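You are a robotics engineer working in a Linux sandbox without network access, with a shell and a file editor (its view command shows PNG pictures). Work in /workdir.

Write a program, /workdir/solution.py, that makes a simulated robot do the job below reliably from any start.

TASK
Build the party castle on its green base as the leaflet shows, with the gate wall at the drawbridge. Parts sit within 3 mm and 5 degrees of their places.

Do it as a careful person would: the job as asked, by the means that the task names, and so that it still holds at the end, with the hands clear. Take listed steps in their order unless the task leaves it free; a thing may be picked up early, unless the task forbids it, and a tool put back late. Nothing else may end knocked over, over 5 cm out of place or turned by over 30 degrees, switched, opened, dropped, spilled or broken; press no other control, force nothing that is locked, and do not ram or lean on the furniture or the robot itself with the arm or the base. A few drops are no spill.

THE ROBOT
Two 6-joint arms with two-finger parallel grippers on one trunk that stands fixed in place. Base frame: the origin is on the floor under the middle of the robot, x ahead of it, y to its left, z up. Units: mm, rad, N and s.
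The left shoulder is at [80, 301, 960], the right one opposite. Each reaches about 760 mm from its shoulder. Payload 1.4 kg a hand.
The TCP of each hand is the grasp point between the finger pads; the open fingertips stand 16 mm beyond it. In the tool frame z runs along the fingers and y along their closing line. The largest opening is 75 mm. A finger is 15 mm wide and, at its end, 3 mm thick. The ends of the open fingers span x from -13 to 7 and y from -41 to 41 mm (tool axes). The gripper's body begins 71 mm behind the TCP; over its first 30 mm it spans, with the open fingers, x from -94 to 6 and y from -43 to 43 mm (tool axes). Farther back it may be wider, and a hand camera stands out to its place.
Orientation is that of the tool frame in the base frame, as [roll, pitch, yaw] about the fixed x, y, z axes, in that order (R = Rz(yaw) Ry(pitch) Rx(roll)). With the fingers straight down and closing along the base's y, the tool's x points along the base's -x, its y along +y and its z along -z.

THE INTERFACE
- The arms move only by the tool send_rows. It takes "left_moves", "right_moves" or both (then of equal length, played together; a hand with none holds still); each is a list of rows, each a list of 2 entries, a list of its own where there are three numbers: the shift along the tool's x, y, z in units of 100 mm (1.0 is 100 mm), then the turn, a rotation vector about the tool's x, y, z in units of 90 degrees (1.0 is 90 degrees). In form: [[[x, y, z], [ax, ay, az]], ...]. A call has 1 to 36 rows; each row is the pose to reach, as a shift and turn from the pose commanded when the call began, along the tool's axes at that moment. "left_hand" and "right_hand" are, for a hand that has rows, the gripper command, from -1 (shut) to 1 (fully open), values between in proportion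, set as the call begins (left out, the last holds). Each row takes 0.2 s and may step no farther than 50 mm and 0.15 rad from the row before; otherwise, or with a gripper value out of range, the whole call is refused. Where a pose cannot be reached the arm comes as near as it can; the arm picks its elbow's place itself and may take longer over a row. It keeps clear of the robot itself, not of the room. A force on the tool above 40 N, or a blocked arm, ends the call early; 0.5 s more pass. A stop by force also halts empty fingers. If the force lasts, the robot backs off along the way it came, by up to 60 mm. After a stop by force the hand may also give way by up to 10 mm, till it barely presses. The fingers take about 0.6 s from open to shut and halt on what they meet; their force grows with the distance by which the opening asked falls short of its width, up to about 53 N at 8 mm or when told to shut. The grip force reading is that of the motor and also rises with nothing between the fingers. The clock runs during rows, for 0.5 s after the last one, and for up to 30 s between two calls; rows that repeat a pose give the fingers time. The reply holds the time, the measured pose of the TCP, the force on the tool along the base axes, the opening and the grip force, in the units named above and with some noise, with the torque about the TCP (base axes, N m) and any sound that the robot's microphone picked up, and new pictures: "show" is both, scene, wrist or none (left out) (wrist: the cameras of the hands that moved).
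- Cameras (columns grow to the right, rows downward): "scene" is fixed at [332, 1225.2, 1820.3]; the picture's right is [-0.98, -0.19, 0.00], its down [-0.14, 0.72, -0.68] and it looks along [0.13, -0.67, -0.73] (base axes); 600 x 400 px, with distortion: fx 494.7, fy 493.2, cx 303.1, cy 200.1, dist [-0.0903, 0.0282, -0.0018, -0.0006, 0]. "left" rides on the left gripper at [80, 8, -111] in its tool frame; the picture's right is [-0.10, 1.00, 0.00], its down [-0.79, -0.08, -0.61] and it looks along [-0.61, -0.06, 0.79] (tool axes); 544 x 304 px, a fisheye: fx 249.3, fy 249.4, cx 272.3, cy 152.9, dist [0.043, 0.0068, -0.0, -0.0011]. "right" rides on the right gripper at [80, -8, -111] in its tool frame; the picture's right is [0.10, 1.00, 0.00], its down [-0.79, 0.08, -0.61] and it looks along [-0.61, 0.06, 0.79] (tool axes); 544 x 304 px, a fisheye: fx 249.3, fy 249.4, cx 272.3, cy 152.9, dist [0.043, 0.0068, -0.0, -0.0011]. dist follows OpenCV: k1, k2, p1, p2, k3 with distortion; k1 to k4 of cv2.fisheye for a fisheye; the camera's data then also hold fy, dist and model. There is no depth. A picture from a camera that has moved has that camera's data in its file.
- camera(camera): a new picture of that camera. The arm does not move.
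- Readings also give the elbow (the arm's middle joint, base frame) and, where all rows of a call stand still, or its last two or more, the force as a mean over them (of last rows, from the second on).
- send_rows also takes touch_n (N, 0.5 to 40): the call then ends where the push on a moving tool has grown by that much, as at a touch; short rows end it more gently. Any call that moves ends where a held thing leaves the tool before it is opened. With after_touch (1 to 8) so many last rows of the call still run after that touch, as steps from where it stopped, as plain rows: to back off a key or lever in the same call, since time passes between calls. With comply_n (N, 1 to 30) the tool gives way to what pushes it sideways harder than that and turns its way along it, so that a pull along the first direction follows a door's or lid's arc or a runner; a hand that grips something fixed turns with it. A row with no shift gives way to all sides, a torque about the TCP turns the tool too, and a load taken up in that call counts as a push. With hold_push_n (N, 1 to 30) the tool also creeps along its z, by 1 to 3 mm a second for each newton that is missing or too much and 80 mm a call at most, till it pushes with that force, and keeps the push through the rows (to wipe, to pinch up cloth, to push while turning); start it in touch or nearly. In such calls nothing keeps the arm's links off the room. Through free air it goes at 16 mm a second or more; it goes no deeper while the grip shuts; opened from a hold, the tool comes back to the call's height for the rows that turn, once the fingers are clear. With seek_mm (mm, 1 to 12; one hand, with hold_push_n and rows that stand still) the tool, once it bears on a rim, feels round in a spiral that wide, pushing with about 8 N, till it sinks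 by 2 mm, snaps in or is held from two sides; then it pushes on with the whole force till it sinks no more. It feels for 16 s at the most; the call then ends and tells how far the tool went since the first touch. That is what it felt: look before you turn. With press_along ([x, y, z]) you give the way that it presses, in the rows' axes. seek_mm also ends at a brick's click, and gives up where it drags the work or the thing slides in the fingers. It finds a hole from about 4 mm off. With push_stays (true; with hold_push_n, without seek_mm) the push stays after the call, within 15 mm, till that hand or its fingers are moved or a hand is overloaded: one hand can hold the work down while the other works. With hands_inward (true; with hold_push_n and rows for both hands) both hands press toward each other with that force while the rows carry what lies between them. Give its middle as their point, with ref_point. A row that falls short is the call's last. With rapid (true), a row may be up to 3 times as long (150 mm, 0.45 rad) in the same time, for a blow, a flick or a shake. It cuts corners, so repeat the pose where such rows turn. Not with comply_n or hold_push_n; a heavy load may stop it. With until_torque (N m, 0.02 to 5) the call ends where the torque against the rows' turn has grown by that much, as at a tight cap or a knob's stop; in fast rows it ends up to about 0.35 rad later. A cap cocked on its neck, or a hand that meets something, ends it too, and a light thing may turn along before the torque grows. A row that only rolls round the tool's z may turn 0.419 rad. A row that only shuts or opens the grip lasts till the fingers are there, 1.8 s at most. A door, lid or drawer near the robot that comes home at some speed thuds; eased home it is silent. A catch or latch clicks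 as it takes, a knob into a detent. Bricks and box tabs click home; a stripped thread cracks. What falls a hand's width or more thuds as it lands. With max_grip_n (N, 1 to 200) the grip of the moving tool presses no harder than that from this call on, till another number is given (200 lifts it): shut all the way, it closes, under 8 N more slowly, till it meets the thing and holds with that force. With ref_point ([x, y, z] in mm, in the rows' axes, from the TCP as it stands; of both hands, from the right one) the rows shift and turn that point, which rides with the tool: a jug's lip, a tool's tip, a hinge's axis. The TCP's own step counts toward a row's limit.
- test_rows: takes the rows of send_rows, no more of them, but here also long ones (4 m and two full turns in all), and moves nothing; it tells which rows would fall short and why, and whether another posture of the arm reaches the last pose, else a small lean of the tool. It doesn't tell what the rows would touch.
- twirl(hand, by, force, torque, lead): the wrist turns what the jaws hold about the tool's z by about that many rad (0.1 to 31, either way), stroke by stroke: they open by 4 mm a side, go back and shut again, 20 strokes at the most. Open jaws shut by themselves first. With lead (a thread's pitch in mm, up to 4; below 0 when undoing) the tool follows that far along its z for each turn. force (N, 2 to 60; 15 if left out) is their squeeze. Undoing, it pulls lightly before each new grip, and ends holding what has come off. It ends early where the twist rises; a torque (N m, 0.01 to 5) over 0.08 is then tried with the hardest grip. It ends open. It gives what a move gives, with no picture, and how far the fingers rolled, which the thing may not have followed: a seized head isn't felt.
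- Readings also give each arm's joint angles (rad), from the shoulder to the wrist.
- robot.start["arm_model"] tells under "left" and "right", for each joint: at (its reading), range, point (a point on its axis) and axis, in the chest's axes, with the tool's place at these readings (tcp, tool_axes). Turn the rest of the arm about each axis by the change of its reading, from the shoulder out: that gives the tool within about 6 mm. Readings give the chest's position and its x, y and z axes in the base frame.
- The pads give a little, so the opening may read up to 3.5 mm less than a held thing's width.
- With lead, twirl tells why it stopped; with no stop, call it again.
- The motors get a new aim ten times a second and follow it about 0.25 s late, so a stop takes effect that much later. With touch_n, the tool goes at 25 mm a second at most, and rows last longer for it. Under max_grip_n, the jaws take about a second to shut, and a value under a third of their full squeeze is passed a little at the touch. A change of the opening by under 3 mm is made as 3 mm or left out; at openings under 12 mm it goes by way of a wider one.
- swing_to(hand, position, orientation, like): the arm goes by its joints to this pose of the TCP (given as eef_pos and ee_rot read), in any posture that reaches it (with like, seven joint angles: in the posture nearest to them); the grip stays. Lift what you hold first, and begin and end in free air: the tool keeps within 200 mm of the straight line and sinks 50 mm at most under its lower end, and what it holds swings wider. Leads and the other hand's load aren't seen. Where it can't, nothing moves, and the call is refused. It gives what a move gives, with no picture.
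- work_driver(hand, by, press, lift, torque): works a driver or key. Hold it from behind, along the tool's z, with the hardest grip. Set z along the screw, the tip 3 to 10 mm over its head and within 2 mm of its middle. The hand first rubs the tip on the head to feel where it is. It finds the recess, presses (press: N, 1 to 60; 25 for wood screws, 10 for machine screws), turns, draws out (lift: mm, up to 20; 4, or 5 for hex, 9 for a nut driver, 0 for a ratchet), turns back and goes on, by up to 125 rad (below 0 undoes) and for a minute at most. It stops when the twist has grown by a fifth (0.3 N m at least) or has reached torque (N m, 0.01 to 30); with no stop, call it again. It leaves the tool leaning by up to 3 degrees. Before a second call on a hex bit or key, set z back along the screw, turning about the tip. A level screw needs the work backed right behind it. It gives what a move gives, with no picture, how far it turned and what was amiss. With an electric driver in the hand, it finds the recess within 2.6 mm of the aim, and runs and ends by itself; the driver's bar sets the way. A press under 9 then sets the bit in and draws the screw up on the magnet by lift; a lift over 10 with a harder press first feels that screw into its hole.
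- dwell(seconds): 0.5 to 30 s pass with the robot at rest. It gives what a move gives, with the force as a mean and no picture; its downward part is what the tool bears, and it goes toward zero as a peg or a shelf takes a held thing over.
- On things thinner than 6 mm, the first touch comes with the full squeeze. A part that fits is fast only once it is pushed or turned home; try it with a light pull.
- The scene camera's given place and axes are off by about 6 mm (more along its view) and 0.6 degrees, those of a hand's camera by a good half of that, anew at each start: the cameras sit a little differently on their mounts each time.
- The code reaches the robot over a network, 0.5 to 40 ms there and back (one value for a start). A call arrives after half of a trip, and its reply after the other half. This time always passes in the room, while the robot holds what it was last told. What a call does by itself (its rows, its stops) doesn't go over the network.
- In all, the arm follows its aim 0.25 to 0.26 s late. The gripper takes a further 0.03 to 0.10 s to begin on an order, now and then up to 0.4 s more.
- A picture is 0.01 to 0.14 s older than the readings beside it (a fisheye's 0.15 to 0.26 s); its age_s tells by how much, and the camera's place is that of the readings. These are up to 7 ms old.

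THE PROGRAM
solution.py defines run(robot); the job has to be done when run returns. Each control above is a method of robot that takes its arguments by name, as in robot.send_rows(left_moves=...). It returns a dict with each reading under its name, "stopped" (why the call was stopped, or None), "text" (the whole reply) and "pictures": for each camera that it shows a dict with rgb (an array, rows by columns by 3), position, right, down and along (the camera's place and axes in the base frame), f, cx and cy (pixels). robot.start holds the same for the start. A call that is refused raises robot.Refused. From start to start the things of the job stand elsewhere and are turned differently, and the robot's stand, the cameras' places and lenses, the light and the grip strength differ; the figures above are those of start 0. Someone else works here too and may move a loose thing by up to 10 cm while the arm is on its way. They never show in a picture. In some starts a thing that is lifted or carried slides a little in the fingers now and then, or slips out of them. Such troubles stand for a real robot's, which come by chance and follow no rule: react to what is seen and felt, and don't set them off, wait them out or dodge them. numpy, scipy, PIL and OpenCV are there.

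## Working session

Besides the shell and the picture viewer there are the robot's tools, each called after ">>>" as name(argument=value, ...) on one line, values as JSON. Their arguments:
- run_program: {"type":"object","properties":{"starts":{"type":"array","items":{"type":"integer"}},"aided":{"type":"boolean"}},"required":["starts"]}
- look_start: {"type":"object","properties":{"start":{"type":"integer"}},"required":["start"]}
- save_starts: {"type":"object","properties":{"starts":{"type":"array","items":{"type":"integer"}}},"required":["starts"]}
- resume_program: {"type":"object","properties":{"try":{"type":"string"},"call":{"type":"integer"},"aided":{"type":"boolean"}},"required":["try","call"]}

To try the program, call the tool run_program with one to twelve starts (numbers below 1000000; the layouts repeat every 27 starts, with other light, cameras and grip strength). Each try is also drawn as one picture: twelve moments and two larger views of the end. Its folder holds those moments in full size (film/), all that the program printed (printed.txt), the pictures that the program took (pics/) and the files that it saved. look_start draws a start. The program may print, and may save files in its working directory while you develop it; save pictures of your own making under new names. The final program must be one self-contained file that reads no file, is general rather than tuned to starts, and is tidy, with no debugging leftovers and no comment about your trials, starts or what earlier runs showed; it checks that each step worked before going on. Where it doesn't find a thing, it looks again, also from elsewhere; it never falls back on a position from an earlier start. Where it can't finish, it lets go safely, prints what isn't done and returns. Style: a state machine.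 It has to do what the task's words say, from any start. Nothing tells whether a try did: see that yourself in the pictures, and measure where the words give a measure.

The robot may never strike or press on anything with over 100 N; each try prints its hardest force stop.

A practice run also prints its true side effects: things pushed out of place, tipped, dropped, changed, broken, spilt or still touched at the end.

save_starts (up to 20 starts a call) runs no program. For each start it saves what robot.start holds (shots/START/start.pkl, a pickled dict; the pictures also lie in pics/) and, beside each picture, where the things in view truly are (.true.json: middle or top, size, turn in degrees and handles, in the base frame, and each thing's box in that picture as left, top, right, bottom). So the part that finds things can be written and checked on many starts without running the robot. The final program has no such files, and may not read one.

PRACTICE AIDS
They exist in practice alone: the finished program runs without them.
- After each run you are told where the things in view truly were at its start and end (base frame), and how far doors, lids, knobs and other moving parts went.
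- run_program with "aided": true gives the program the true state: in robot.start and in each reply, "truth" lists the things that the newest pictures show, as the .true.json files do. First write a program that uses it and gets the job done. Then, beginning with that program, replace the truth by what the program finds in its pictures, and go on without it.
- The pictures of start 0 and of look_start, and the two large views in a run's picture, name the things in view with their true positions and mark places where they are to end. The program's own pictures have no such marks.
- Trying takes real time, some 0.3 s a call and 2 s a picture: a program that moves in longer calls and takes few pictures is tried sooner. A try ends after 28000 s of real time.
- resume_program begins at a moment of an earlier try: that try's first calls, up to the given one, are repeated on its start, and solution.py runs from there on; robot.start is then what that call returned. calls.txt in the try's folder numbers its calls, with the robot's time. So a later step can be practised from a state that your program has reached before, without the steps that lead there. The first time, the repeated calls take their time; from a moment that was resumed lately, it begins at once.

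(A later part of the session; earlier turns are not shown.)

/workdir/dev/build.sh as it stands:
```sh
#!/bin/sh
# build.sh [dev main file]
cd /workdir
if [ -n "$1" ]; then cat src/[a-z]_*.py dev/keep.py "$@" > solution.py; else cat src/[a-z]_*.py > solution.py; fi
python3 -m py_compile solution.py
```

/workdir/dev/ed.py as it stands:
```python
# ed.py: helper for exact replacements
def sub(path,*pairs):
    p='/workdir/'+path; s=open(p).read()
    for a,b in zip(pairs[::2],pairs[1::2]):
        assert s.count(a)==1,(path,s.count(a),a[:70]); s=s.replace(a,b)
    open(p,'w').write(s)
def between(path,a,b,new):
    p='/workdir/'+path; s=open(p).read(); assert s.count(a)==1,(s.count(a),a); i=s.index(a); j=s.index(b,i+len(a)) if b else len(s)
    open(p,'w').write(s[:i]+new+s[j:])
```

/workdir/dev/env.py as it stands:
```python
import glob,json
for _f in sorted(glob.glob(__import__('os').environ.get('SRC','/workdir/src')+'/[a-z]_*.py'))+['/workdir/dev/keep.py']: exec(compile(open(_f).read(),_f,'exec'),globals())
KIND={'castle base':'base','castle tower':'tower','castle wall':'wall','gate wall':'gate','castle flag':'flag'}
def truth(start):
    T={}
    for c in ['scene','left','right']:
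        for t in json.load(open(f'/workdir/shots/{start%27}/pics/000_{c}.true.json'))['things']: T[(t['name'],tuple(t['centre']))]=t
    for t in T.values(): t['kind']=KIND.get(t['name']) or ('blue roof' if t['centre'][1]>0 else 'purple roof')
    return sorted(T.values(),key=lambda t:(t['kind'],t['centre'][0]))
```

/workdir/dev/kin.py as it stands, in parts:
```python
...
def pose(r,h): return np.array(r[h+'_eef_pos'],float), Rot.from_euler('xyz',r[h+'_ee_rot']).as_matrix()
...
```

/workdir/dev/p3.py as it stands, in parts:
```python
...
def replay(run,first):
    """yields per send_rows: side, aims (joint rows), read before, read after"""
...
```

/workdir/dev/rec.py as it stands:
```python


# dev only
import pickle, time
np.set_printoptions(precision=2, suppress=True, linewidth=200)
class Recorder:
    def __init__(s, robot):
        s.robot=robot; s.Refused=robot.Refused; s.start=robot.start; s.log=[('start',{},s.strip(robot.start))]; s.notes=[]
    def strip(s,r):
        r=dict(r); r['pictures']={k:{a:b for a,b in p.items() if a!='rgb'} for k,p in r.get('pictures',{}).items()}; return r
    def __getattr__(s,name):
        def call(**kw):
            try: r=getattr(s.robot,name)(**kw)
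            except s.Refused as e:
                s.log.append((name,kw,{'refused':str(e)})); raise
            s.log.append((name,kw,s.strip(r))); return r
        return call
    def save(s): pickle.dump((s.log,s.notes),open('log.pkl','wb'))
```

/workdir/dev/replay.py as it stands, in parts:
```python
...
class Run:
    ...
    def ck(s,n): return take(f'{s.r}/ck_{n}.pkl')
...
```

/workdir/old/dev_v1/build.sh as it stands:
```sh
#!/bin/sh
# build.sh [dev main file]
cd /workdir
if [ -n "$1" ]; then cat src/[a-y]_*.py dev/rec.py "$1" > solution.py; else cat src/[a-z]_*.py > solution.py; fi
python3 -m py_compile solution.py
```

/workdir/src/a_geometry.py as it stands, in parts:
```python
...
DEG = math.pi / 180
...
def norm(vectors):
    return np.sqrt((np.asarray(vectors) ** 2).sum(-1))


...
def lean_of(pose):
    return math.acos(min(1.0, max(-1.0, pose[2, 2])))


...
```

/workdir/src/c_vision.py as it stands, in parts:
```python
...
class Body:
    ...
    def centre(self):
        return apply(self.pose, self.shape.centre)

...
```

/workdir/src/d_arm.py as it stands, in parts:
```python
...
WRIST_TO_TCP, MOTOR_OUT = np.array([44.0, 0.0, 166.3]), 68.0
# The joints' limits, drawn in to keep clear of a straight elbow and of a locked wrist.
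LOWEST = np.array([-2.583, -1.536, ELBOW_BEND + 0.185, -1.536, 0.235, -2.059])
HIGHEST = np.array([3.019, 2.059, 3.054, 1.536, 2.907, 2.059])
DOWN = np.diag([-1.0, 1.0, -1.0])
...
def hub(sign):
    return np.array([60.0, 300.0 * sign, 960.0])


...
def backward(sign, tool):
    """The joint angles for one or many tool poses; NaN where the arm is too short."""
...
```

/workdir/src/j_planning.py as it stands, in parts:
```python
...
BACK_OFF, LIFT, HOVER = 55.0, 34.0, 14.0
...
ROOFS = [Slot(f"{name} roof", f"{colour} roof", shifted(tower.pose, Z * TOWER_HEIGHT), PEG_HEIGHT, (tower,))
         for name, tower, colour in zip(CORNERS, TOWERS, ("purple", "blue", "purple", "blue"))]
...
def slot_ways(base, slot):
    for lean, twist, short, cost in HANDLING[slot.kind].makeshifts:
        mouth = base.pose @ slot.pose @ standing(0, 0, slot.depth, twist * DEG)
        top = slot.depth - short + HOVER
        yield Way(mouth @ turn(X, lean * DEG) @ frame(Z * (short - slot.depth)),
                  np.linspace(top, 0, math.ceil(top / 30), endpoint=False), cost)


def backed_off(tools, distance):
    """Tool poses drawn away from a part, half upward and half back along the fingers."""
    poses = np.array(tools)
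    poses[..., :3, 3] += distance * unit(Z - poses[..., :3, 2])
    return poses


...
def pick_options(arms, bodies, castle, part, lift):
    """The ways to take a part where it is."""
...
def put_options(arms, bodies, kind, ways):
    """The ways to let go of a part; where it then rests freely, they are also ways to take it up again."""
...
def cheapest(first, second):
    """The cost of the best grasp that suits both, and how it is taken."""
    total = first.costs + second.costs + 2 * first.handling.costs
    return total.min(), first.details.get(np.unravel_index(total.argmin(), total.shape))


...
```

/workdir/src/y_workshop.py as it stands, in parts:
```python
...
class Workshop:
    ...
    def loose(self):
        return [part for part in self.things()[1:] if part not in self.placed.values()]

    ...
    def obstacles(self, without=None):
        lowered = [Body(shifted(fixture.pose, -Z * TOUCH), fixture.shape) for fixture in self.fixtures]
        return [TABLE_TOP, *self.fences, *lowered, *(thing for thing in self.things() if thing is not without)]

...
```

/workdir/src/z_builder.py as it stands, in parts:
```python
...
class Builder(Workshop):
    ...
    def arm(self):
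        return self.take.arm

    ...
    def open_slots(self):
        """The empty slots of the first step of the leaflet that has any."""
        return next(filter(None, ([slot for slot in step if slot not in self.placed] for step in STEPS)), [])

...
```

```bash
cd /workdir && sed -n 290,540p src/z_builder.py; cat dev/t103.py | head -50
```

```text
        """Brings the part over its slot, high enough to be clear even if it has slid down in the fingers."""
        arm, part = self.arm, self.part
        self.park(arm.other)
        slots = [slot for slot in self.open_slots() if slot.kind == part.kind and not self.blocked(slot, part)]
        for self.slot in sorted(slots, key=lambda slot, planned=self.slot: slot is not planned):
            way = best_way(arm, self.obstacles(), slot_ways(self.base, self.slot))
            if way:
                self.change, self.posts = inverse(self.base.pose @ self.slot.pose) @ way.pose, []
                postures = arm.calibration.backward(np.array([shifted(self.entry(), Z * (HOVER + more)) for more in (20, 10, 0)])
                                                    @ inverse(arm.hold))
                free = (arm.calibration.leeway(postures) > 0.1) & (self.space(arm).clearance(np.nan_to_num(postures)) > SNUG)
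                self.move(arm, postures[free.argmax() if free.any() else -1])
                return self.post_observer
        return self.set_down

    def post_observer(self):
        """Brings the other arm's camera to where it sees the part and its slot from the side."""
        arm, part, slot = self.arm, self.part, self.slot
        goal = self.seat(slot) @ self.change
        tools = np.array([shifted(goal, Z * rise) for rise in (0, slot.depth / 2, slot.depth + 2 * HOVER)]) @ inverse(arm.hold)
        postures = arm.calibration.backward(np.array([*tools, backed_off(tools[0], BACK_OFF)]))
        swept = [body for posture in postures[~np.isnan(postures).any(1)] for body in arm.bodies(posture, arm.release)]
        mouth, hand = self.entry()[:3, 3], arm.bodies()
        facing = unit((arm.camera(arm.joints).pose[:3, 3] - mouth) * [1, 1, 0])
        marks = [self.placed[support] for support in slot.supports] or [self.base]

        def awkwardness(_, eyes):
            ways = unit(eyes - mouth)
            tried = sum(np.maximum(0, 300 - 600 * norm(ways - unit(post - mouth))) for post in self.posts)
            return norm(eyes - mouth) + 200 * abs(ways @ facing) + 300 * abs(ways[..., 2] - 0.55) + tried

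        def clarity(posture):
            camera = arm.other.camera(posture)
            counts = [(norm(apply(body.pose, Sighting(camera, body, self.things() + hand + [part]).points) - mouth) < 95).sum()
                      for body in [part, *marks]]
            return 1 / np.mean(1 / (np.array(counts) + 1.0)) / (100 + awkwardness(posture, camera.pose[:3, 3])) ** 2

        arm.other.grip(0, 1, max_grip_n=10)
        found = self.vantages(arm.other, np.add(circle(50, 0, 8), mouth), (170, 400), awkwardness, swept + [Body(goal, part.shape)])
        self.look_from(arm.other, sorted(itertools.islice(found, 40), key=clarity, reverse=True))
        self.posts.append(arm.other.camera(arm.other.joints).pose[:3, 3])
        return self.line_up

    def entry(self):
        """The held part's pose as it is about to enter its slot."""
        goal = self.seat(self.slot) @ self.change
        return goal @ frame(Z * (self.slot.depth - self.change[2, 3]) / self.change[2, 2])

    def measure(self, free=True):
        """Finds how the held part stands to the castle, with both cameras; tells whether the watching one shows it well.
        While the part is `free` of its slot, it is looked for wherever it may have slid to."""
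        arm, part, mount = self.arm, self.part, self.arm.calibration.mount
        if not self.holding():
            raise Trouble(f"the {part.kind} has slipped out")
        views = [arm.look(), arm.other.look()]
        part.pose = arm.tool @ arm.hold
        absent = self.check_castle(views, part)
        self.doubtful |= bool(absent)
        if self.base in absent or any(self.placed[support] in absent for support in self.slot.supports):
            raise Trouble("the castle is not as it was")
        part.pose = expected = views[0].pose @ inverse(mount) @ arm.hold
        if free:
            self.find_slide(arm, views)
        hold = squared(mount @ inverse(views[0].pose) @ part.pose, self.take.grasp)
        part.pose = views[0].pose @ inverse(mount) @ hold
        doubt = turned_weight(FLAG_HOLD_DOUBT, part.pose) if part.kind == "flag" else turned_weight(HOLD_DOUBT, arm.tool)
        belief = Belief(part, doubt, inverse(mount) @ hold, views[0])
        sightings = self.fit_castle(views, part, belief)
        count, share = agreement([sighting for sighting in sightings if sighting.view is views[1]], part)
        if shown(sightings, part):
            arm.hold = mount @ inverse(views[0].pose) @ part.pose
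        else:
            askew, part.pose = shown(sightings, part, 0.5) is False, expected
            if askew and len(self.posts) > 1 and HANDLING[part.kind].sturdy:
                raise Trouble(f"the {part.kind} doesn't sit in the fingers as it should")
        return count >= 15 and share > 0.55 or len(self.posts) >= MOST_POSTS

    def line_up(self):
        """Corrects the hand till a dip of the shoulder would take the part into its slot, and makes that dip."""
        arm, part, handling = self.arm, self.part, HANDLING[self.part.kind]
        chosen, strains = None, []
        if not self.measure():
            return self.post_observer
        for attempt in range(22):
            if chosen is None:
                joints = arm.calibration.backward(nudge(self.entry(), difference(arm.tool @ arm.hold, part.pose)) @ inverse(arm.hold))
                if not arm.calibration.leeway(joints) > -0.1:
                    break
                arm.shake_to(joints + SHOULDER * HOVER / arm.slopes()[2, 1])
                strains.append(arm.aim - arm.read)
            if not self.measure():
                return self.post_observer
            entry = self.entry()
            angle, pose = arm.dipped(entry[2, 3])
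            miss = handling.weights * difference(pose, entry)
            if max(abs(miss[:3] @ entry[:3, :2]).max() + abs(miss[5]), *abs(miss[3:5])) < handling.play * (1 + attempt / 30):
                arm.dip(angle - 4 / arm.slopes()[2, 1])
                self.measure()
                miss = difference(part.pose, self.entry())
                if miss[2] < -1.8 and norm(miss[:2]) < 3.5 and norm(miss[3:5]) < 6 * DEG:
                    return self.push_home
                chosen = None
                continue
            chosen, step = finest_step(handling.weights[:, None] * arm.slopes(), miss, handling.play)
            if chosen is not None:
                arm.shake(arm.read + step + np.nansum(strains, 0) / (0.5 + np.isfinite(strains).sum(0)), chosen)
                strains.append(np.where(chosen, arm.aim - arm.read, np.nan))
        raise Trouble(f"the {self.slot.name} doesn't go in")

    def push_home(self):
        """Lowers the part into its slot; once it is well in, it may be left to slide the rest by its own weight."""
        arm, part, slot, short = self.arm, self.part, self.slot, self.change[2, 3]
        rest = (slot.depth - short) * (0.8 if slot in FLAGS else 0.5)  # a flag that is pulled back may take its roof along
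        for beyond, near in ((3, rest if short > 1 else 1.5), (3, rest if slot in FLAGS else 2.5), (6, rest)):
            goal = self.seat(slot) @ self.change @ frame(-Z * beyond)
            arm.line(nudge(arm.tool, difference(goal @ inverse(arm.hold), part.pose @ inverse(arm.hold))), 10)
            self.measure(free=False)
            if part.pose[2, 3] < (self.seat(slot) @ self.change)[2, 3] + near:
                self.let_go()
                return self.check_place
        raise Trouble(f"the {slot.name} sticks")

    def check_place(self):
        """Looks at the part with the hand drawn back; it counts as placed only if it is seen to be home."""
        arm, part, slot = self.arm, self.part, self.slot
        views = [arm.look(), arm.other.look()]
        seat = self.seat(slot)
        part.pose = nearest_like(seat @ standing(0, 0, 0, yaw_of(self.change)), part.kind, seat)
        part.stance = slot.pose
        self.doubtful |= bool(self.check_castle(views, part))
        if slot in FLAGS:
            self.find_twist(slot, part, views)
        sightings = [each for each in self.fit_castle(views, part, Belief(part, spread(2, 3))) if each.body is part]
        if shown(sightings, part) is False:
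            self.doubtful = True
            return self.forget([part])
        middle = Z * np.mean([*(point[2] for each in sightings for point in each.points[each.found]), part.shape.centre[2]])
        miss = apply(part.pose, middle) - apply(self.seat(slot), middle)
        if miss[2] > 2.3 or norm(miss[:2]) > 4 or lean_of(part.pose) > (12 if slot in FLAGS else 7) * DEG:
            raise Trouble(f"the {slot.name} is not home")
        self.placed[slot] = part
        self.doubtful |= not self.open_slots()
        return self.choose

    # ---- turning a flag

    def check_flag(self):
        """Measures which way the next flag points, with the nearer arm's camera, and with the other's too if that is unclear."""
        self.slot, views = self.unchecked[0], []
        flag = self.part = self.placed[self.slot]
        for arm in sorted(self.arms, key=lambda arm: norm(flag.centre - hub(arm.sign))):
            views += self.flag_views(arm, flag)
            if self.look_at_flag(views) > 0.7 and len(views) > 1:
                break
        if abs(self.twist) > MOST_TWIST and self.failures[self.slot] < MOST_TURNS:
            return self.reach_flag
        self.unchecked.remove(self.slot)
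        return self.choose

    def look_at_flag(self, views):
        """Finds how the flag stands; returns the share of its edges that the pictures show there."""
        self.doubtful |= bool(self.check_castle(views, self.part))
        if self.doubtful:
            raise Trouble("the castle is not as it was")
        return self.find_twist(self.slot, self.part, views)

    def reach_flag(self):
        """Brings the open fingers round the pennant of a flag that points the wrong way."""
        self.failures[self.slot] += 1
        flag, self.excess = self.part, self.twist / math.ceil(abs(self.twist) / TURN_STEP)
        take = way_to_turn(self.arms, self.obstacles(flag), flag, self.excess, 4 * max(0, self.failures[self.slot] - 5))
        if take is None:
            raise Trouble(f"the {self.slot.name} is out of reach")
        self.take, arm, tool = take, take.arm, take.pose @ take.tool
        self.park(arm.other)
        arm.release = FULL_OPENING
        arm.grip(FULL_OPENING, 3)
        self.move(arm, arm.calibration.backward(backed_off(tool, BACK_OFF)))
        arm.line(nudge(tool, difference(arm.tool, self.watch_flag())), 10)
        return self.turn_flag

    def watch_flag(self):
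        """Finds how the flag stands; returns the tool's pose as the castle shows it."""
        views = [self.arm.look()]
        self.look_at_flag(views)
        return views[0].pose @ inverse(self.arm.calibration.mount)

    def turn_flag(self):
        """Closes one finger against the pennant, a little farther each time, till that has turned as planned."""
        arm, flag, side, lag = self.arm, self.part, np.sign(self.excess), -2.0
        tool = self.watch_flag()
        aim = self.twist - self.excess  # how the way that it is to point looks from here
        unclear = abs(aim - yaw_of(inverse(self.base.pose) @ self.take.pose)) > 12 * DEG
        for share in (0.6, 0.8, 0.9, 1, 1, 1, 1):
            goal = flag.pose @ turn(Z, share * (aim - self.twist))
            width = touching(tool, goal, side) - lag
            if side * (self.twist - aim) < MOST_TWIST / 2 or unclear or not width > 12:
                break
            for opening in (width + 5, width, FULL_OPENING):
                arm.grip(opening, 4, max_grip_n=3)
            flag.pose, flag.stance = goal, inverse(self.base.pose) @ goal
            tool = self.watch_flag()
            lag = touching(tool, flag.pose, side) - width
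        self.let_go()
        return self.choose

    # ---- when things go wrong, and the end

    def recover(self):
        """Gets the hands clear, and goes on from what they hold."""
        if not self.calibrated:
            return self.prepare
        if self.take is None:
            return self.choose
        arm, part = self.arm, self.part
        if arm.load:
            arm.grip(0, 4)
            if not self.holding():
                self.let_go()
                self.doubtful = bool(self.placed)
                return self.forget([part])
            self.try_move(arm.other, arm.other.parked)
            self.rise(arm)
            self.failures[part] += 1
            if self.failures[part] % 3 == 0 and HANDLING[part.kind].sturdy:
                self.failures[part, arm, id(self.take.grasp)] += 1
                return self.set_down
        elif part.distance(arm.tool[None, :3, 3])[0] < 25:
            arm.release = self.take.opening
            self.let_go()
        return self.choose

    def finish(self):
        """Puts down what is still held, takes the hands away and reports."""
        steps = [self.set_down] * bool(self.take and self.arm.load) + [functools.partial(self.park, arm) for arm in self.arms]
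        for step in steps:
            try:
                step()
            except self.setbacks as trouble:
                print(f"finish: {trouble}")
        undone = [slot.name for step in STEPS for slot in step
                  if slot not in self.placed or abs(yaw_of(inverse(slot.pose) @ self.placed[slot].stance)) > 5 * DEG]
        print("Not done: " + ", ".join(undone) if undone else "The castle is built.")


def run(robot):
    builder = Builder(robot)
    builder.run(builder.prepare)
exec(open('/workdir/dev/replay.py').read())
rows=[]
for d in sorted(glob.glob('/workdir/runs/06[245]_*')+glob.glob('/workdir/runs/05[89]_*')):
    R=Run(os.path.basename(d)); L=R.log
    for i,l in enumerate(L):
        if l.split()[2]!='GRASP': continue
        seg=[]
        for k in L[i+1:]:
            seg.append(k)
            if k.split()[2] in('CHOOSE','RECOVER'): break
        c=[k for k in seg if 'tool-miss' in k]
        if len(c)<3 or not any('grip' in k or 'trim' in k or '40 N' in k for k in seg): continue
        n=int(c[-1].split()[0]); p=R.M.get(n)
        if not p: continue
        side='right' if 'right' in os.path.basename(p) else 'left'; sign=SIDES[side]
        if not hasattr(R,'b'): R.b=R.ck(R.cks[0])
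        a=R.b.arms[side=='right']; q=backward(sign,camera_pose(json.load(open(p[:-3]+'json')))@inverse(a.given_mount))
        T=[float(x) for x in re.search(r"tool-miss', array\(\[(.*?)\]",c[-1]).group(1).split(',')]
        F=[np.array(x.split(),float) for k in seg for x in re.findall(r'(?:trim|grip \S+ -> \S+) F \[(.*?)\]',k)]
        rows.append((q[2],q[3],norm(np.array(T[:2])),T[2],norm(F[0]) if F else np.nan,any('40 N' in k for k in seg),'roof' in c[-1]))
A=np.array(rows,float)
for lo,hi in((0,1),(1,2),(2,2.4),(2.4,2.6),(2.6,2.7),(2.7,2.8),(2.8,3)):
    r=A[(A[:,0]>=lo)&(A[:,0]<hi)]
    if len(r): print(lo,hi,len(r),'roofs',int(r[:,6].sum()),'xy',np.round(np.percentile(r[:,2],[50,90]),1),'z',np.round(np.percentile(r[:,3],[10,50,90]),1),'F',np.round(np.nanpercentile(r[:,4],[50,90]),0),'stops',r[:,5].sum())
print(np.round(A[A[:,0]>2.72],2))
```

```bash
cd /workdir && timeout 500 python3 dev/t103.py; cat dev/m_run.py | head -120
```

```text
0 1 234 roofs 33 xy [2.1 4. ] z [1.  4.3 8.5] F [ 6. 13.] stops 0.0
1 2 494 roofs 82 xy [1.6 2.9] z [-0.2  1.7  3.8] F [4. 8.] stops 0.0
2 2.4 162 roofs 55 xy [1.7 2.9] z [-1.5 -0.3  1.2] F [3. 5.] stops 0.0
2.4 2.6 56 roofs 37 xy [2.3 3.8] z [-1.7 -0.6  0.6] F [3. 4.] stops 0.0
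2.6 2.7 27 roofs 24 xy [2.6 5.9] z [-1.9 -0.6  0.3] F [3. 6.] stops 0.0
2.7 2.8 8 roofs 8 xy [3.4 5.6] z [-1.1 -0.4  0.7] F [3. 4.] stops 0.0
2.8 3 6 roofs 6 xy [ 9.  10.9] z [-1.2  8.2 17. ] F [32. 34.] stops 5.0
[[ 2.75 -0.47  3.31 -0.8   3.23  0.    1.  ]
 [ 2.81 -0.22  7.22 17.1    nan  1.    1.  ]
 [ 2.89 -0.49  8.5  -0.5  32.1   1.    1.  ]
 [ 2.82 -0.19  9.4  16.9    nan  1.    1.  ]
 [ 2.86 -0.28  9.92 16.7    nan  1.    1.  ]
 [ 2.74  0.2   7.54 -0.5   2.48  0.    1.  ]
 [ 2.9  -0.64 11.85 -0.3  34.14  1.    1.  ]
 [ 2.86 -0.6   5.62 -1.8  23.87  0.    1.  ]
 [ 2.73  0.18  3.42 -1.8   4.83  0.    1.  ]
 [ 2.77 -0.3   4.79  0.6   3.73  0.    1.  ]]


def run(robot):
    opt=dict(l.split('=') for l in open('/workdir/dev/options.txt').read().split())
    resumed=robot.start.get('clock',0)>0.5
    rec=Recorder(robot); LOG=open('log.txt','w',buffering=1); FITS=[]; t0=time.process_time()
    def log(*a): print(f'{rec.calls:4d} {rec.clock:6.0f}',*a,file=LOG)
    G_['log']=log
    if resumed:
        b=take(opt['resume'],rec); rec.calls=b.call; state=getattr(b,b.state)
        for a in b.arms:
            a.note(robot.start)
            if not hasattr(a,'casts'): a.casts=[colour_cast(a.picture)]
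        b.setbacks=(Trouble,robot.Refused,ValueError)
        for s,p in b.placed.items():
            if getattr(p,'stance',None) is None: p.stance=inverse(b.base.pose)@p.pose if s in FLAGS+ROOFS else s.pose
    else: b=Builder(rec); state=b.prepare
    cur=['']
    NAME={'tower':'castle tower','wall':'castle wall','gate':'gate wall','flag':'castle flag','base':'castle base'}
    def things(t): return t['things'] if isinstance(t,dict) and 'things' in t else [x for v in t.values() for x in things(v)] if isinstance(t,dict) else t
    def true(p):
        if rec.truth is None: return ''
        T=[t for t in things(rec.truth) if t['name']==NAME.get(p.kind,'tower roof')]; c=p.centre
        if not T: return 'true?'
        t=min(T,key=lambda t:norm(t['centre']-c)); per={'tower':90,'wall':180,'gate':180}.get(p.kind,360)
        return f"true {np.int32(np.round(t['centre']-c))} L{t['tilt']}"+('' if 'roof' in p.kind else f" Y{wrap(t['yaw']-yaw_of(p.pose)/DEG,per):.0f}")
    seen={}
    def watch(t):
        now={}
        for x in things(t): now.setdefault(x['name'],[]).append(np.array(x['centre']))
            for c in v:
                if k in seen and ('castle' in k or 'roof' in k or 'gate' in k) and min(norm(c-o) for o in seen[k])>4 and (b.part is None or norm(c-b.part.centre)>45) and (b.take is None or norm(c-b.arm.tool[:3,3])>75) and all(norm(c-q.centre)>9 for q in b.things()) and b.fixtures: log('   TRULY MOVED',k,c)
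            seen.setdefault(k,[]).extend(c for c in v if all(norm(c-o)>1 for o in seen[k]))
    rec.watch=watch
    if 'scene' in opt:
        def scene(r,kw):
            cv2.imwrite(f'sc_{rec.calls}.png',r['pictures']['scene']['rgb'][:,:,::-1]); log('   scene',[(k[0],len(v)) for k,v in kw.items() if k.endswith('moves')],*[np.int32(r[h+'_eef_pos']) for h in SIDES],*[np.round(r[h+'_joint angles'],2) for h in SIDES],*[np.int32(t['centre']) for t in things(r['truth']) if t['name'] in('castle tower','gate wall')])
            if rec.calls>=int(opt['scene']): raise Stop
        rec.scene=scene
    def patch(owner,name):
        def deco(g):
            f=owner[name] if isinstance(owner,dict) else getattr(owner,name)
            h=lambda *a,**k:g(f,*a,**k); h.__name__=name
            owner.__setitem__(name,h) if isinstance(owner,dict) else setattr(owner,name,h)
        return deco
    @patch(Arm,'look')
    def _(f,a):
        v=f(a); v.number=rec.calls; v.side=a.side; return v
    last=[None]
    @patch(G_,'fit')
    def _(f,*a,**k):
        r=f(*a,**k); last[0]=r[0]; return r
    def record(tag):
        by={}
        for s in last[0] or []:
            if len(s.points):
                m=np.full(len(s.points),np.nan); m[s.found]=s.misses()[0]
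                by.setdefault((s.view.number,s.view.side),[]).append(np.column_stack([s.view.project(apply(s.body.pose,s.points)),m]).astype(np.float32))
        for k,v in by.items(): FITS.append((tag,*k,np.vstack(v)))
    def agr(body): return '/'.join(f'{s.agreeing()}:{len(s.points)}' for s in last[0] if s.body is body)
    quiet=[0]
    @patch(Workshop,'gone')
    def _(f,w,v):
        quiet[0]=1; r=f(w,v); quiet[0]=0
        if r: log('   GONE',[(p.kind,np.int32(p.centre).tolist(),true(p)) for p in r])
        return r
    @patch(Workshop,'confirm')
    def _(f,w,th,views,*a,**k):
        p=th.pose; r=f(w,th,views,*a,**k)
        if views and (not quiet[0] or r is False):
            record(cur[0]); log('   confirm',th.kind,r,fmt(difference(th.pose,p)),agr(th),('tool-miss',fmt(difference(w.arm.tool,th.pose@w.take.tool))) if cur[0]=='grasp' and not w.arm.load else '',true(th))
        return r
    @patch(Workshop,'fit_castle')
    def _(f,w,views,part=None,*a,**k):
        if not a:
            w.p0=[v.pose for v in views],w.base.pose; r=f(w,views,part); record(cur[0])
            for s,q in [(None,w.base),*w.placed.items()]:
                if shown(r,q) is False or cur[0]=='inspect': log('   ABSENT' if shown(r,q) is False else '   seen',s and s.name,agr(q),fmt(difference(q.pose,w.base.pose@s.pose)) if s else '',true(q))
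            return r
        p,B=w.p0; r=f(w,views,part,*a,**k); record(cur[0])
        log('   castle base',agr(w.base),fmt(difference(w.base.pose,B))[[0,1,5]],'part',agr(part),'cam',*[norm(difference(v.pose,q)[:3]).round(1) for v,q in zip(views,p)],*(('off',fmt(difference(part.pose,w.seat(w.slot)))) if part and (cur[0]!='line_up' or part.pose[2,3]<w.entry()[2,3]+5) else ()),true(part))
        return r
    @patch(Workshop,'find_slide')
    def _(f,w,a,views):
        p=a.load.pose; f(w,a,views); d=difference(a.load.pose,p)
        if len(views)==1 or norm(d[:3])>3:
            last[0]=[Sighting(v,a.load,w.things()) for v in views]; [s.search(1.5) for s in last[0]]; record('slide')
            log('   SLID' if norm(d[:3])>5 else '   hold',fmt(d),agr(a.load),a.opening,true(a.load))
    @patch(Builder,'watch_flag')
    def _(f,w):
        r=f(w); log('   flag twist %.1f'%(w.twist/DEG),'lean %.1f'%(lean_of(w.part.pose)/DEG),agr(w.part),'tool-miss',fmt(difference(r,w.take.pose@w.take.tool)),'touch %.1f'%touching(r,w.part.pose,w.excess),true(w.part)); return r
    @patch(Builder,'look_at_flag')
    def _(f,w,views):
        r=f(w,views)
        if cur[0]=='check_flag': record('flag'); log('   look',w.slot.name,len(views),'twist %.1f'%(w.twist/DEG),'lean %.1f'%(lean_of(w.part.pose)/DEG),'share %.2f'%r,agr(w.part),true(w.part),*[np.round(unit(v.pose[:3,3]-w.part.centre)@w.part.pose[:3,:3],1) for v in views])
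        return r
    @patch(Arm,'send')
    def _(f,a,aims,*x,**k):
        a0=a.aim
        try: return f(a,aims,*x,**k)
        except Trouble as e:
            if 'reach' in str(e): keep((a.sign,a0,np.array(aims),a.other.read,str(e)),f'reach_{rec.calls}.pkl')
            raise
    @patch(Arm,'dipped')
    def _(f,a,h):
        r=f(a,h); log('     miss',np.round(difference(r[1],b.entry())*[1,1,1,1/DEG,1/DEG,1/DEG],2)[[0,1,3,4,5]],'h %.1f'%(a.load.pose[2,3]-h),'hold',fmt(difference(a.hold,inverse(b.take.grasp.tool)))); return r
    for n in('shake_to','dip','trim','shake'):
        @patch(Arm,n)
        def _(f,a,*x,n=n):
            r=f(a,*x); log('    ',n,*((np.flatnonzero(x[1])+1,) if n=='shake' else ('F',a.force))); return r
    @patch(Arm,'grip')
    def _(f,a,o,*x,**k):
        r=f(a,o,*x,**k)
        if cur[0] in('grasp','push_home','set_down','turn_flag'): log('   grip',o,'->',a.opening,'F',a.force,*(['sag %.1f'%(b.origin[2,3]+b.take.lift-a.tool[2,3])] if a.load and cur[0]=='grasp' else []))
        return r
    @patch(Workshop,'recognise')
    def _(f,w,views):
        n=len(w.parts); f(w,views); log('   found',*[f'{p.kind}{np.int32(p.centre)}L{lean_of(p.pose)/DEG:.0f}' for p in w.parts[n:]],[(x.kind,np.int32(x.pose[:2,3]).tolist()) for x in w.fixtures],'missing',dict(w.missing()))
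        if w.missing() and 'views' in opt or opt.get('views')=='2': keep(w,f'views_{rec.calls}.pkl')
```

```bash
cd /workdir && cat dev/replay.py && ls runs | tail -30 && ls runs/065_start343 | head -30
```

```text
exec(open('/workdir/dev/env.py').read())
import re
class Run:
    def __init__(s,name):
        s.r=r='/workdir/runs/'+name
        pics=sorted((p for p in glob.glob(r+'/pics/*.png') if not os.path.basename(p).startswith('000_')),key=lambda p:int(os.path.basename(p).split('_')[0]))
        calls=[int(l.split()[0]) for l in open(r+'/calls.txt') if l.split()[-1]=='camera']; s.M=dict(zip(calls[::-1],pics[::-1]))
        s.log=[l for l in open(r+'/log.txt').read().splitlines() if l.split() and l.split()[0].isdigit()]; s.cks=sorted(int(re.findall(r'ck_(\d+)',p)[0]) for p in glob.glob(r+'/ck_*.pkl'))
    def ck(s,n): return take(f'{s.r}/ck_{n}.pkl')
    def marks(s,word): return [int(l.split()[0]) for l in s.log if l.split()[2:3]==[word]]
    @functools.lru_cache(None)
    def cast(s,side):
        P=[p for n,p in s.M.items() if n<200 and side in os.path.basename(p) and json.load(open(p[:-3]+'json'))['along'][2]<-.3]
        return np.median([colour_cast({'rgb':cv2.imread(p)[:,:,::-1]}) for p in P],0)
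    def view(s,n,b,own=False):
        p=s.M[n]; a=b.arms['right' in os.path.basename(p)]; d=json.load(open(p[:-3]+'json')); d['rgb']=cv2.imread(p)[:,:,::-1]
        a.read=a.aim=backward(a.sign,camera_pose(d)@inverse(a.given_mount)); a.picture=d
        v=View(d,a.calibration.camera(a.read,a.strain),a.gripper(),TRUNK+a.other.bodies(),colour_cast(d) if own else s.cast(a.side)); v.arm,v.read,v.strain,v.number=a,a.read,a.strain,n
        return v
062_start321
062_start322
062_start323
062_start324
062_start325
063_start322
064_start326
064_start327
064_start328
064_start329
064_start330
064_start331
064_start332
064_start333
064_start334
064_start335
064_start336
064_start337
065_start338
065_start339
065_start340
065_start341
065_start342
065_start343
065_start344
065_start345
065_start346
065_start347
065_start348
065_start349
calls.txt
ck_1014.pkl
ck_1018.pkl
ck_1024.pkl
ck_119.pkl
ck_145.pkl
ck_160.pkl
ck_194.pkl
ck_209.pkl
ck_242.pkl
ck_263.pkl
ck_285.pkl
ck_302.pkl
ck_327.pkl
ck_347.pkl
ck_375.pkl
ck_395.pkl
ck_401.pkl
ck_404.pkl
ck_429.pkl
ck_443.pkl
ck_449.pkl
ck_451.pkl
ck_473.pkl
ck_493.pkl
ck_515.pkl
ck_531.pkl
ck_553.pkl
ck_573.pkl
ck_609.pkl
```

```bash
cd /workdir && cat > dev/t104.py <<'EOF'
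exec(open('/workdir/dev/replay.py').read())
# with a lower elbow limit: do the near parts keep a direct plan?
for d in sorted(glob.glob('/workdir/runs/06[245]_*')):
    R=Run(os.path.basename(d))
    b=None
    for n in R.cks:
        b=R.ck(n)
        if b.open_slots() and b.open_slots()[0] in ROOFS: break
    out=[]
    for part in b.loose():
        if 'roof' not in part.kind: continue
        if min(norm((part.centre-hub(s))[:2]) for s in (1,-1))>270: continue
        row=[np.int32(part.centre[:2]).tolist(),int(lean_of(part.pose)/DEG)]
        for top in (3.054,2.83,2.78):
            HIGHEST[2]=top
            pick=pick_options(b.arms,b.obstacles(part),list(b.placed.values()),part,LIFT)
            best=[]
            for slot in ROOFS:
                if slot.kind!=part.kind or slot in b.placed: continue
                put=put_options(b.arms,b.obstacles(),slot.kind,slot_ways(b.base,slot))
                best.append(cheapest(pick,put))
            c,t=min(best,key=lambda e:e[0])
            if t is None: row.append(('none',round(pick.costs.min(),1))); continue
            q=t.arm.calibration.backward(t.pose@t.tool); q2=t.arm.calibration.backward(backed_off(t.pose@t.tool,BACK_OFF))
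            row.append((round(c,1),round(q[2],2),round(q2[2],2)))
        out.append(row)
    HIGHEST[2]=3.054
    for r in out: print(os.path.basename(d),*r,flush=True)
EOF
timeout 560 python3 dev/t104.py 2>&1 | sed 's/np.float64//g' | tail -50
```

```text
062_start317 [226, 225] 12 ((3.3), (2.37), (2.3)) ((3.3), (2.37), (2.3)) ((3.3), (2.37), (2.3))
062_start317 [270, -318] 0 ((2.2), (2.73), (2.64)) ((2.8), (0.77), (0.99)) ((2.8), (0.77), (0.99))
062_start318 [294, 218] 0 ((3.3), (2.87), (2.83)) ((4.4), (2.31), (2.26)) ((4.4), (2.31), (2.26))
062_start321 [273, 436] 14 ((1.6), (2.63), (2.58)) ((1.8), (2.45), (2.41)) ((1.8), (2.45), (2.41))
062_start323 [230, 406] 12 ((2.7), (2.18), (2.1)) ((2.7), (2.18), (2.1)) ((2.7), (2.18), (2.1))
062_start323 [235, -145] 17 ((3.8), (1.44), (1.42)) ((3.8), (1.44), (1.42)) ((3.8), (1.44), (1.42))
062_start323 [261, -363] 16 ((0.4), (2.56), (2.48)) ((0.5), (2.56), (2.48)) ((0.8), (2.56), (2.48))
064_start326 [262, 452] 0 ((1.9), (2.45), (2.38)) ((1.9), (2.45), (2.38)) ((1.9), (2.45), (2.38))
064_start326 [229, 258] 15 ((9.1), (2.31), (2.23)) ((9.1), (2.31), (2.23)) ((9.1), (2.31), (2.23))
064_start326 [222, -204] 13 ((4.3), (2.17), (2.09)) ((4.3), (2.17), (2.09)) ((4.3), (2.17), (2.09))
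064_start327 [269, 336] 14 ((2.7), (2.43), (2.36)) ((2.7), (2.43), (2.36)) ((2.7), (2.43), (2.36))
064_start328 [321, 363] 17 ((2.6), (2.15), (2.1)) ((2.6), (2.15), (2.1)) ((2.6), (2.15), (2.1))
064_start331 [321, 339] 15 ((2.1), (2.19), (2.13)) ((2.1), (2.19), (2.13)) ((2.1), (2.19), (2.13))
064_start332 [269, 318] 0 ((1.2), (2.69), (2.6)) ((1.4), (2.57), (2.48)) ((1.7), (2.57), (2.48))
064_start332 [208, -247] 13 ((4.7), (0.89), (0.89)) ((4.7), (0.89), (0.89)) ((4.7), (0.89), (0.89))
064_start334 [313, -265] 14 ((1.7), (2.72), (2.7)) ((2.2), (2.3), (2.26)) ((2.2), (2.3), (2.26))
064_start336 [203, 364] 10 ((4.5), (2.2), (2.12)) ((4.5), (2.2), (2.12)) ((4.5), (2.2), (2.12))
064_start336 [227, -349] 0 ((3.3), (2.68), (2.6)) ((3.6), (2.41), (2.33)) ((3.6), (2.41), (2.33))
064_start337 [262, 316] 0 ((1.6), (2.63), (2.55)) ((2.0), (2.6), (2.51)) ((2.3), (2.6), (2.51))
064_start337 [232, -245] 14 ((3.1), (2.24), (2.17)) ((3.1), (2.24), (2.17)) ((3.1), (2.24), (2.17))
065_start339 [247, 318] 0 ((1.6), (2.68), (2.59)) ((2.2), (2.64), (2.54)) ((2.7), (2.64), (2.54))
065_start339 [259, 403] 0 ((1.5), (2.6), (2.52)) ((1.6), (2.54), (2.46)) ((1.8), (2.52), (2.44))
065_start339 [246, -351] 0 ((1.6), (2.73), (2.64)) ((2.7), (2.51), (2.43)) ((2.7), (2.43), (2.36))
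065_start340 [238, 386] 0 ((2.0), (2.59), (2.51)) ((2.2), (2.53), (2.45)) ((2.4), (2.53), (2.45))
065_start344 [227, 225] 12 ((5.1), (2.41), (2.35)) ((5.1), (2.41), (2.35)) ((5.1), (2.41), (2.35))
065_start344 [269, -318] 0 ((1.7), (2.72), (2.63)) ((2.4), (2.64), (2.54)) ((2.5), (0.81), (1.02))
065_start345 [294, 217] 0 ((3.6), (2.43), (2.38)) ((3.6), (2.43), (2.38)) ((3.6), (2.43), (2.38))
065_start348 [273, 436] 13 ((2.1), (2.62), (2.57)) ((2.2), (2.47), (2.42)) ((2.2), (2.47), (2.42))
```

```bash
cd /workdir && python3 - <<'EOF'
exec(open('dev/ed.py').read())
sub('src/d_arm.py',"HIGHEST = np.array([3.019, 2.059, 3.054, 1.536, 2.907, 2.059])","HIGHEST = np.array([3.019, 2.059, 2.8, 1.536, 2.907, 2.059])")
sub('src/d_arm.py',"# The joints' limits, drawn in to keep clear of a straight elbow and of a locked wrist.","# The joints' limits, drawn in to keep clear of a straight or fully folded elbow and of a locked wrist.")
EOF
dev/build.sh dev/m_run.py && cat dev/options.txt
```

```text
parts=99 troubles=8 views=1
```

>>> run_program(starts=[372,370], aided=true)

```text
start 372: the program ran to its end; ended at 1422 s after 891 calls; force stops 0; side effects: none; picture: runs/066_start372/film.png
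truly, at the start (base frame, mm): castle base middle [450.0, 100.0, 739.0], turned -90.0 degrees; castle tower middle [404.0, 633.0, 752.0], turned 0.0 degrees; castle wall middle [461.0, -155.0, 770.0], turned -90.0 degrees; tower roof middle [297.0, 604.0, 757.0], turned -94.0 degrees; castle flag middle [337.0, 313.0, 769.0], turned -90.0 degrees; castle tower middle [353.0, 443.0, 794.0], turned 10.0 degrees; castle wall middle [337.0, -155.0, 770.0], turned -90.0 degrees; tower roof middle [342.0, -266.0, 766.0], turned 118.0 degrees; castle flag middle [399.0, 313.0, 769.0], turned -90.0 degrees; castle tower middle [565.0, 451.0, 794.0], turned 64.0 degrees; castle wall middle [523.0, -155.0, 770.0], turned -90.0 degrees; tower roof middle [595.0, -356.0, 761.0], turned 0.0 degrees; castle flag middle [461.0, 313.0, 769.0], turned -90.0 degrees; castle tower middle [592.0, 609.0, 785.0], turned -57.0 degrees; gate wall middle [399.0, -155.0, 778.0], turned -90.0 degrees; tower roof middle [289.0, 218.0, 757.0], turned 106.0 degrees
truly, at the end (base frame, mm): castle base middle [450.0, 100.0, 739.0], turned -90.0 degrees; castle tower middle [385.0, 30.0, 795.0], turned -89.0 degrees; castle wall middle [525.0, 101.0, 779.0], turned -90.0 degrees; tower roof middle [385.0, 31.0, 867.0], turned 61.0 degrees; castle flag middle [385.0, 153.0, 904.0], turned -89.0 degrees; castle tower middle [385.0, 170.0, 795.0], turned -90.0 degrees; castle wall middle [454.0, 170.0, 779.0], turned 0.0 degrees; tower roof middle [384.0, 170.0, 867.0], turned 89.0 degrees; castle flag middle [385.0, 14.0, 904.0], turned -89.0 degrees; castle tower middle [525.0, 30.0, 795.0], turned 0.0 degrees; castle wall middle [455.0, 30.0, 779.0], turned 180.0 degrees; tower roof middle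 [525.0, 29.0, 867.0], turned 25.0 degrees; castle flag middle [525.0, 154.0, 904.0], turned -88.0 degrees; castle tower middle [525.0, 170.0, 795.0], turned -180.0 degrees; gate wall middle [385.0, 100.0, 787.0], turned -90.0 degrees; tower roof middle [525.0, 170.0, 867.0], turned -52.0 degrees
16 placed

start 370: the program ran to its end; ended at 1552 s after 984 calls; force stops 0; side effects: none; picture: runs/066_start370/film.png
truly, at the start (base frame, mm): castle base middle [452.0, 17.0, 739.0], turned 82.0 degrees; castle tower middle [484.0, 552.0, 785.0], turned -136.0 degrees; castle wall middle [501.0, -212.0, 770.0], turned -87.0 degrees; tower roof middle [646.0, 542.0, 757.0], turned 89.0 degrees; castle flag middle [387.0, 263.0, 769.0], turned -90.0 degrees; castle tower middle [462.0, 357.0, 794.0], turned -149.0 degrees; castle wall middle [377.0, -218.0, 770.0], turned -87.0 degrees; tower roof middle [336.0, -328.0, 766.0], turned 29.0 degrees; castle flag middle [449.0, 263.0, 769.0], turned -90.0 degrees; castle tower middle [397.0, 562.0, 785.0], turned 140.0 degrees; castle wall middle [563.0, -209.0, 770.0], turned -87.0 degrees; tower roof middle [524.0, -414.0, 763.0], turned 131.0 degrees; castle flag middle [511.0, 263.0, 769.0], turned -90.0 degrees; castle tower middle [612.0, 372.0, 794.0], turned 78.0 degrees; gate wall middle [439.0, -215.0, 778.0], turned -87.0 degrees; tower roof middle [325.0, 202.0, 757.0], turned 102.0 degrees
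truly, at the end (base frame, mm): castle base middle [452.0, 17.0, 739.0], turned 82.0 degrees; castle tower middle [367.0, -41.0, 795.0], turned 82.0 degrees; castle wall middle [436.0, -51.0, 779.0], turned 172.0 degrees; tower roof middle [525.0, 77.0, 867.0], turned 8.0 degrees; castle flag middle [509.0, -45.0, 904.0], turned 83.0 degrees; castle tower middle [526.0, 77.0, 795.0], turned 172.0 degrees; castle wall middle [377.0, 28.0, 779.0], turned -98.0 degrees; tower roof middle [387.0, 98.0, 867.0], turned -159.0 degrees; castle flag middle [390.0, 114.0, 904.0], turned 82.0 degrees; castle tower middle [388.0, 97.0, 795.0], turned 81.0 degrees; castle wall middle [457.0, 87.0, 779.0], turned 172.0 degrees; tower roof middle [506.0, -62.0, 867.0], turned -175.0 degrees; castle flag middle [528.0, 93.0, 904.0], turned 82.0 degrees; castle tower middle [506.0, -61.0, 795.0], turned 82.0 degrees; gate wall middle [516.0, 7.0, 787.0], turned -98.0 degrees; tower roof middle [367.0, -41.0, 867.0], turned 28.0 degrees
16 placed
```

```bash
cd /workdir && cp -r src old/src_066 && dev/build.sh && wc -l solution.py && grep -n "open(\|truth\|pickle\|import " solution.py; ls runs | sed 's/.*start//' | sort -n | uniq | tr '\n' ' '; echo; ls shots | tr '\n' ' '; echo; ls runs/066_start370 | grep -v "^ck_"; cat dev/sm.sh
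```

```text
2595 solution.py
5:import collections
6:import contextlib
7:import copy
8:import functools
9:import itertools
10:import math
12:import cv2
13:import numpy as np
14:from scipy.spatial import ConvexHull
15:from scipy.spatial.transform import Rotation
0 1 2 3 7 13 16 23 24 27 29 30 31 32 34 35 39 54 55 60 62 71 72 74 80 81 87 89 95 98 101 110 113 123 126 129 133 134 141 149 150 152 153 155 156 160 161 163 171 172 173 175 178 181 184 185 186 187 188 189 192 193 194 196 197 201 206 207 210 211 214 217 218 220 221 222 223 227 243 244 245 246 249 251 252 253 257 258 260 263 269 274 275 277 281 282 283 286 288 289 291 292 293 294 295 297 298 299 300 303 305 306 307 311 312 313 314 315 316 317 318 319 320 321 322 323 324 325 326 327 328 329 330 331 332 333 334 335 336 337 338 339 340 341 342 343 344 345 346 347 348 349 370 372 
0 1 10 11 12 13 14 15 16 17 18 19 2 20 21 22 23 24 25 26 3 4 5 6 7 8 9 
calls.txt
end.pkl
film
film.png
fits.pkl
log.txt
pics
printed.txt
solution.py
#!/bin/sh
# sm.sh RUN : summary of the logs
for d in /workdir/runs/$1*; do echo "$(basename $d) $(tail -1 $d/log.txt) shakes $(grep -c ' shake' $d/log.txt) dips $(grep -c ' dip ' $d/log.txt)"; grep -E "TROUBLE|SLID|GONE|ABSENT|TRULY|Error|PRINT [NT][oh]" $d/log.txt | grep -v "castle is built" | sed 's/  */ /g' | cut -c1-${2:-150} | head -${3:-8}; done
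```

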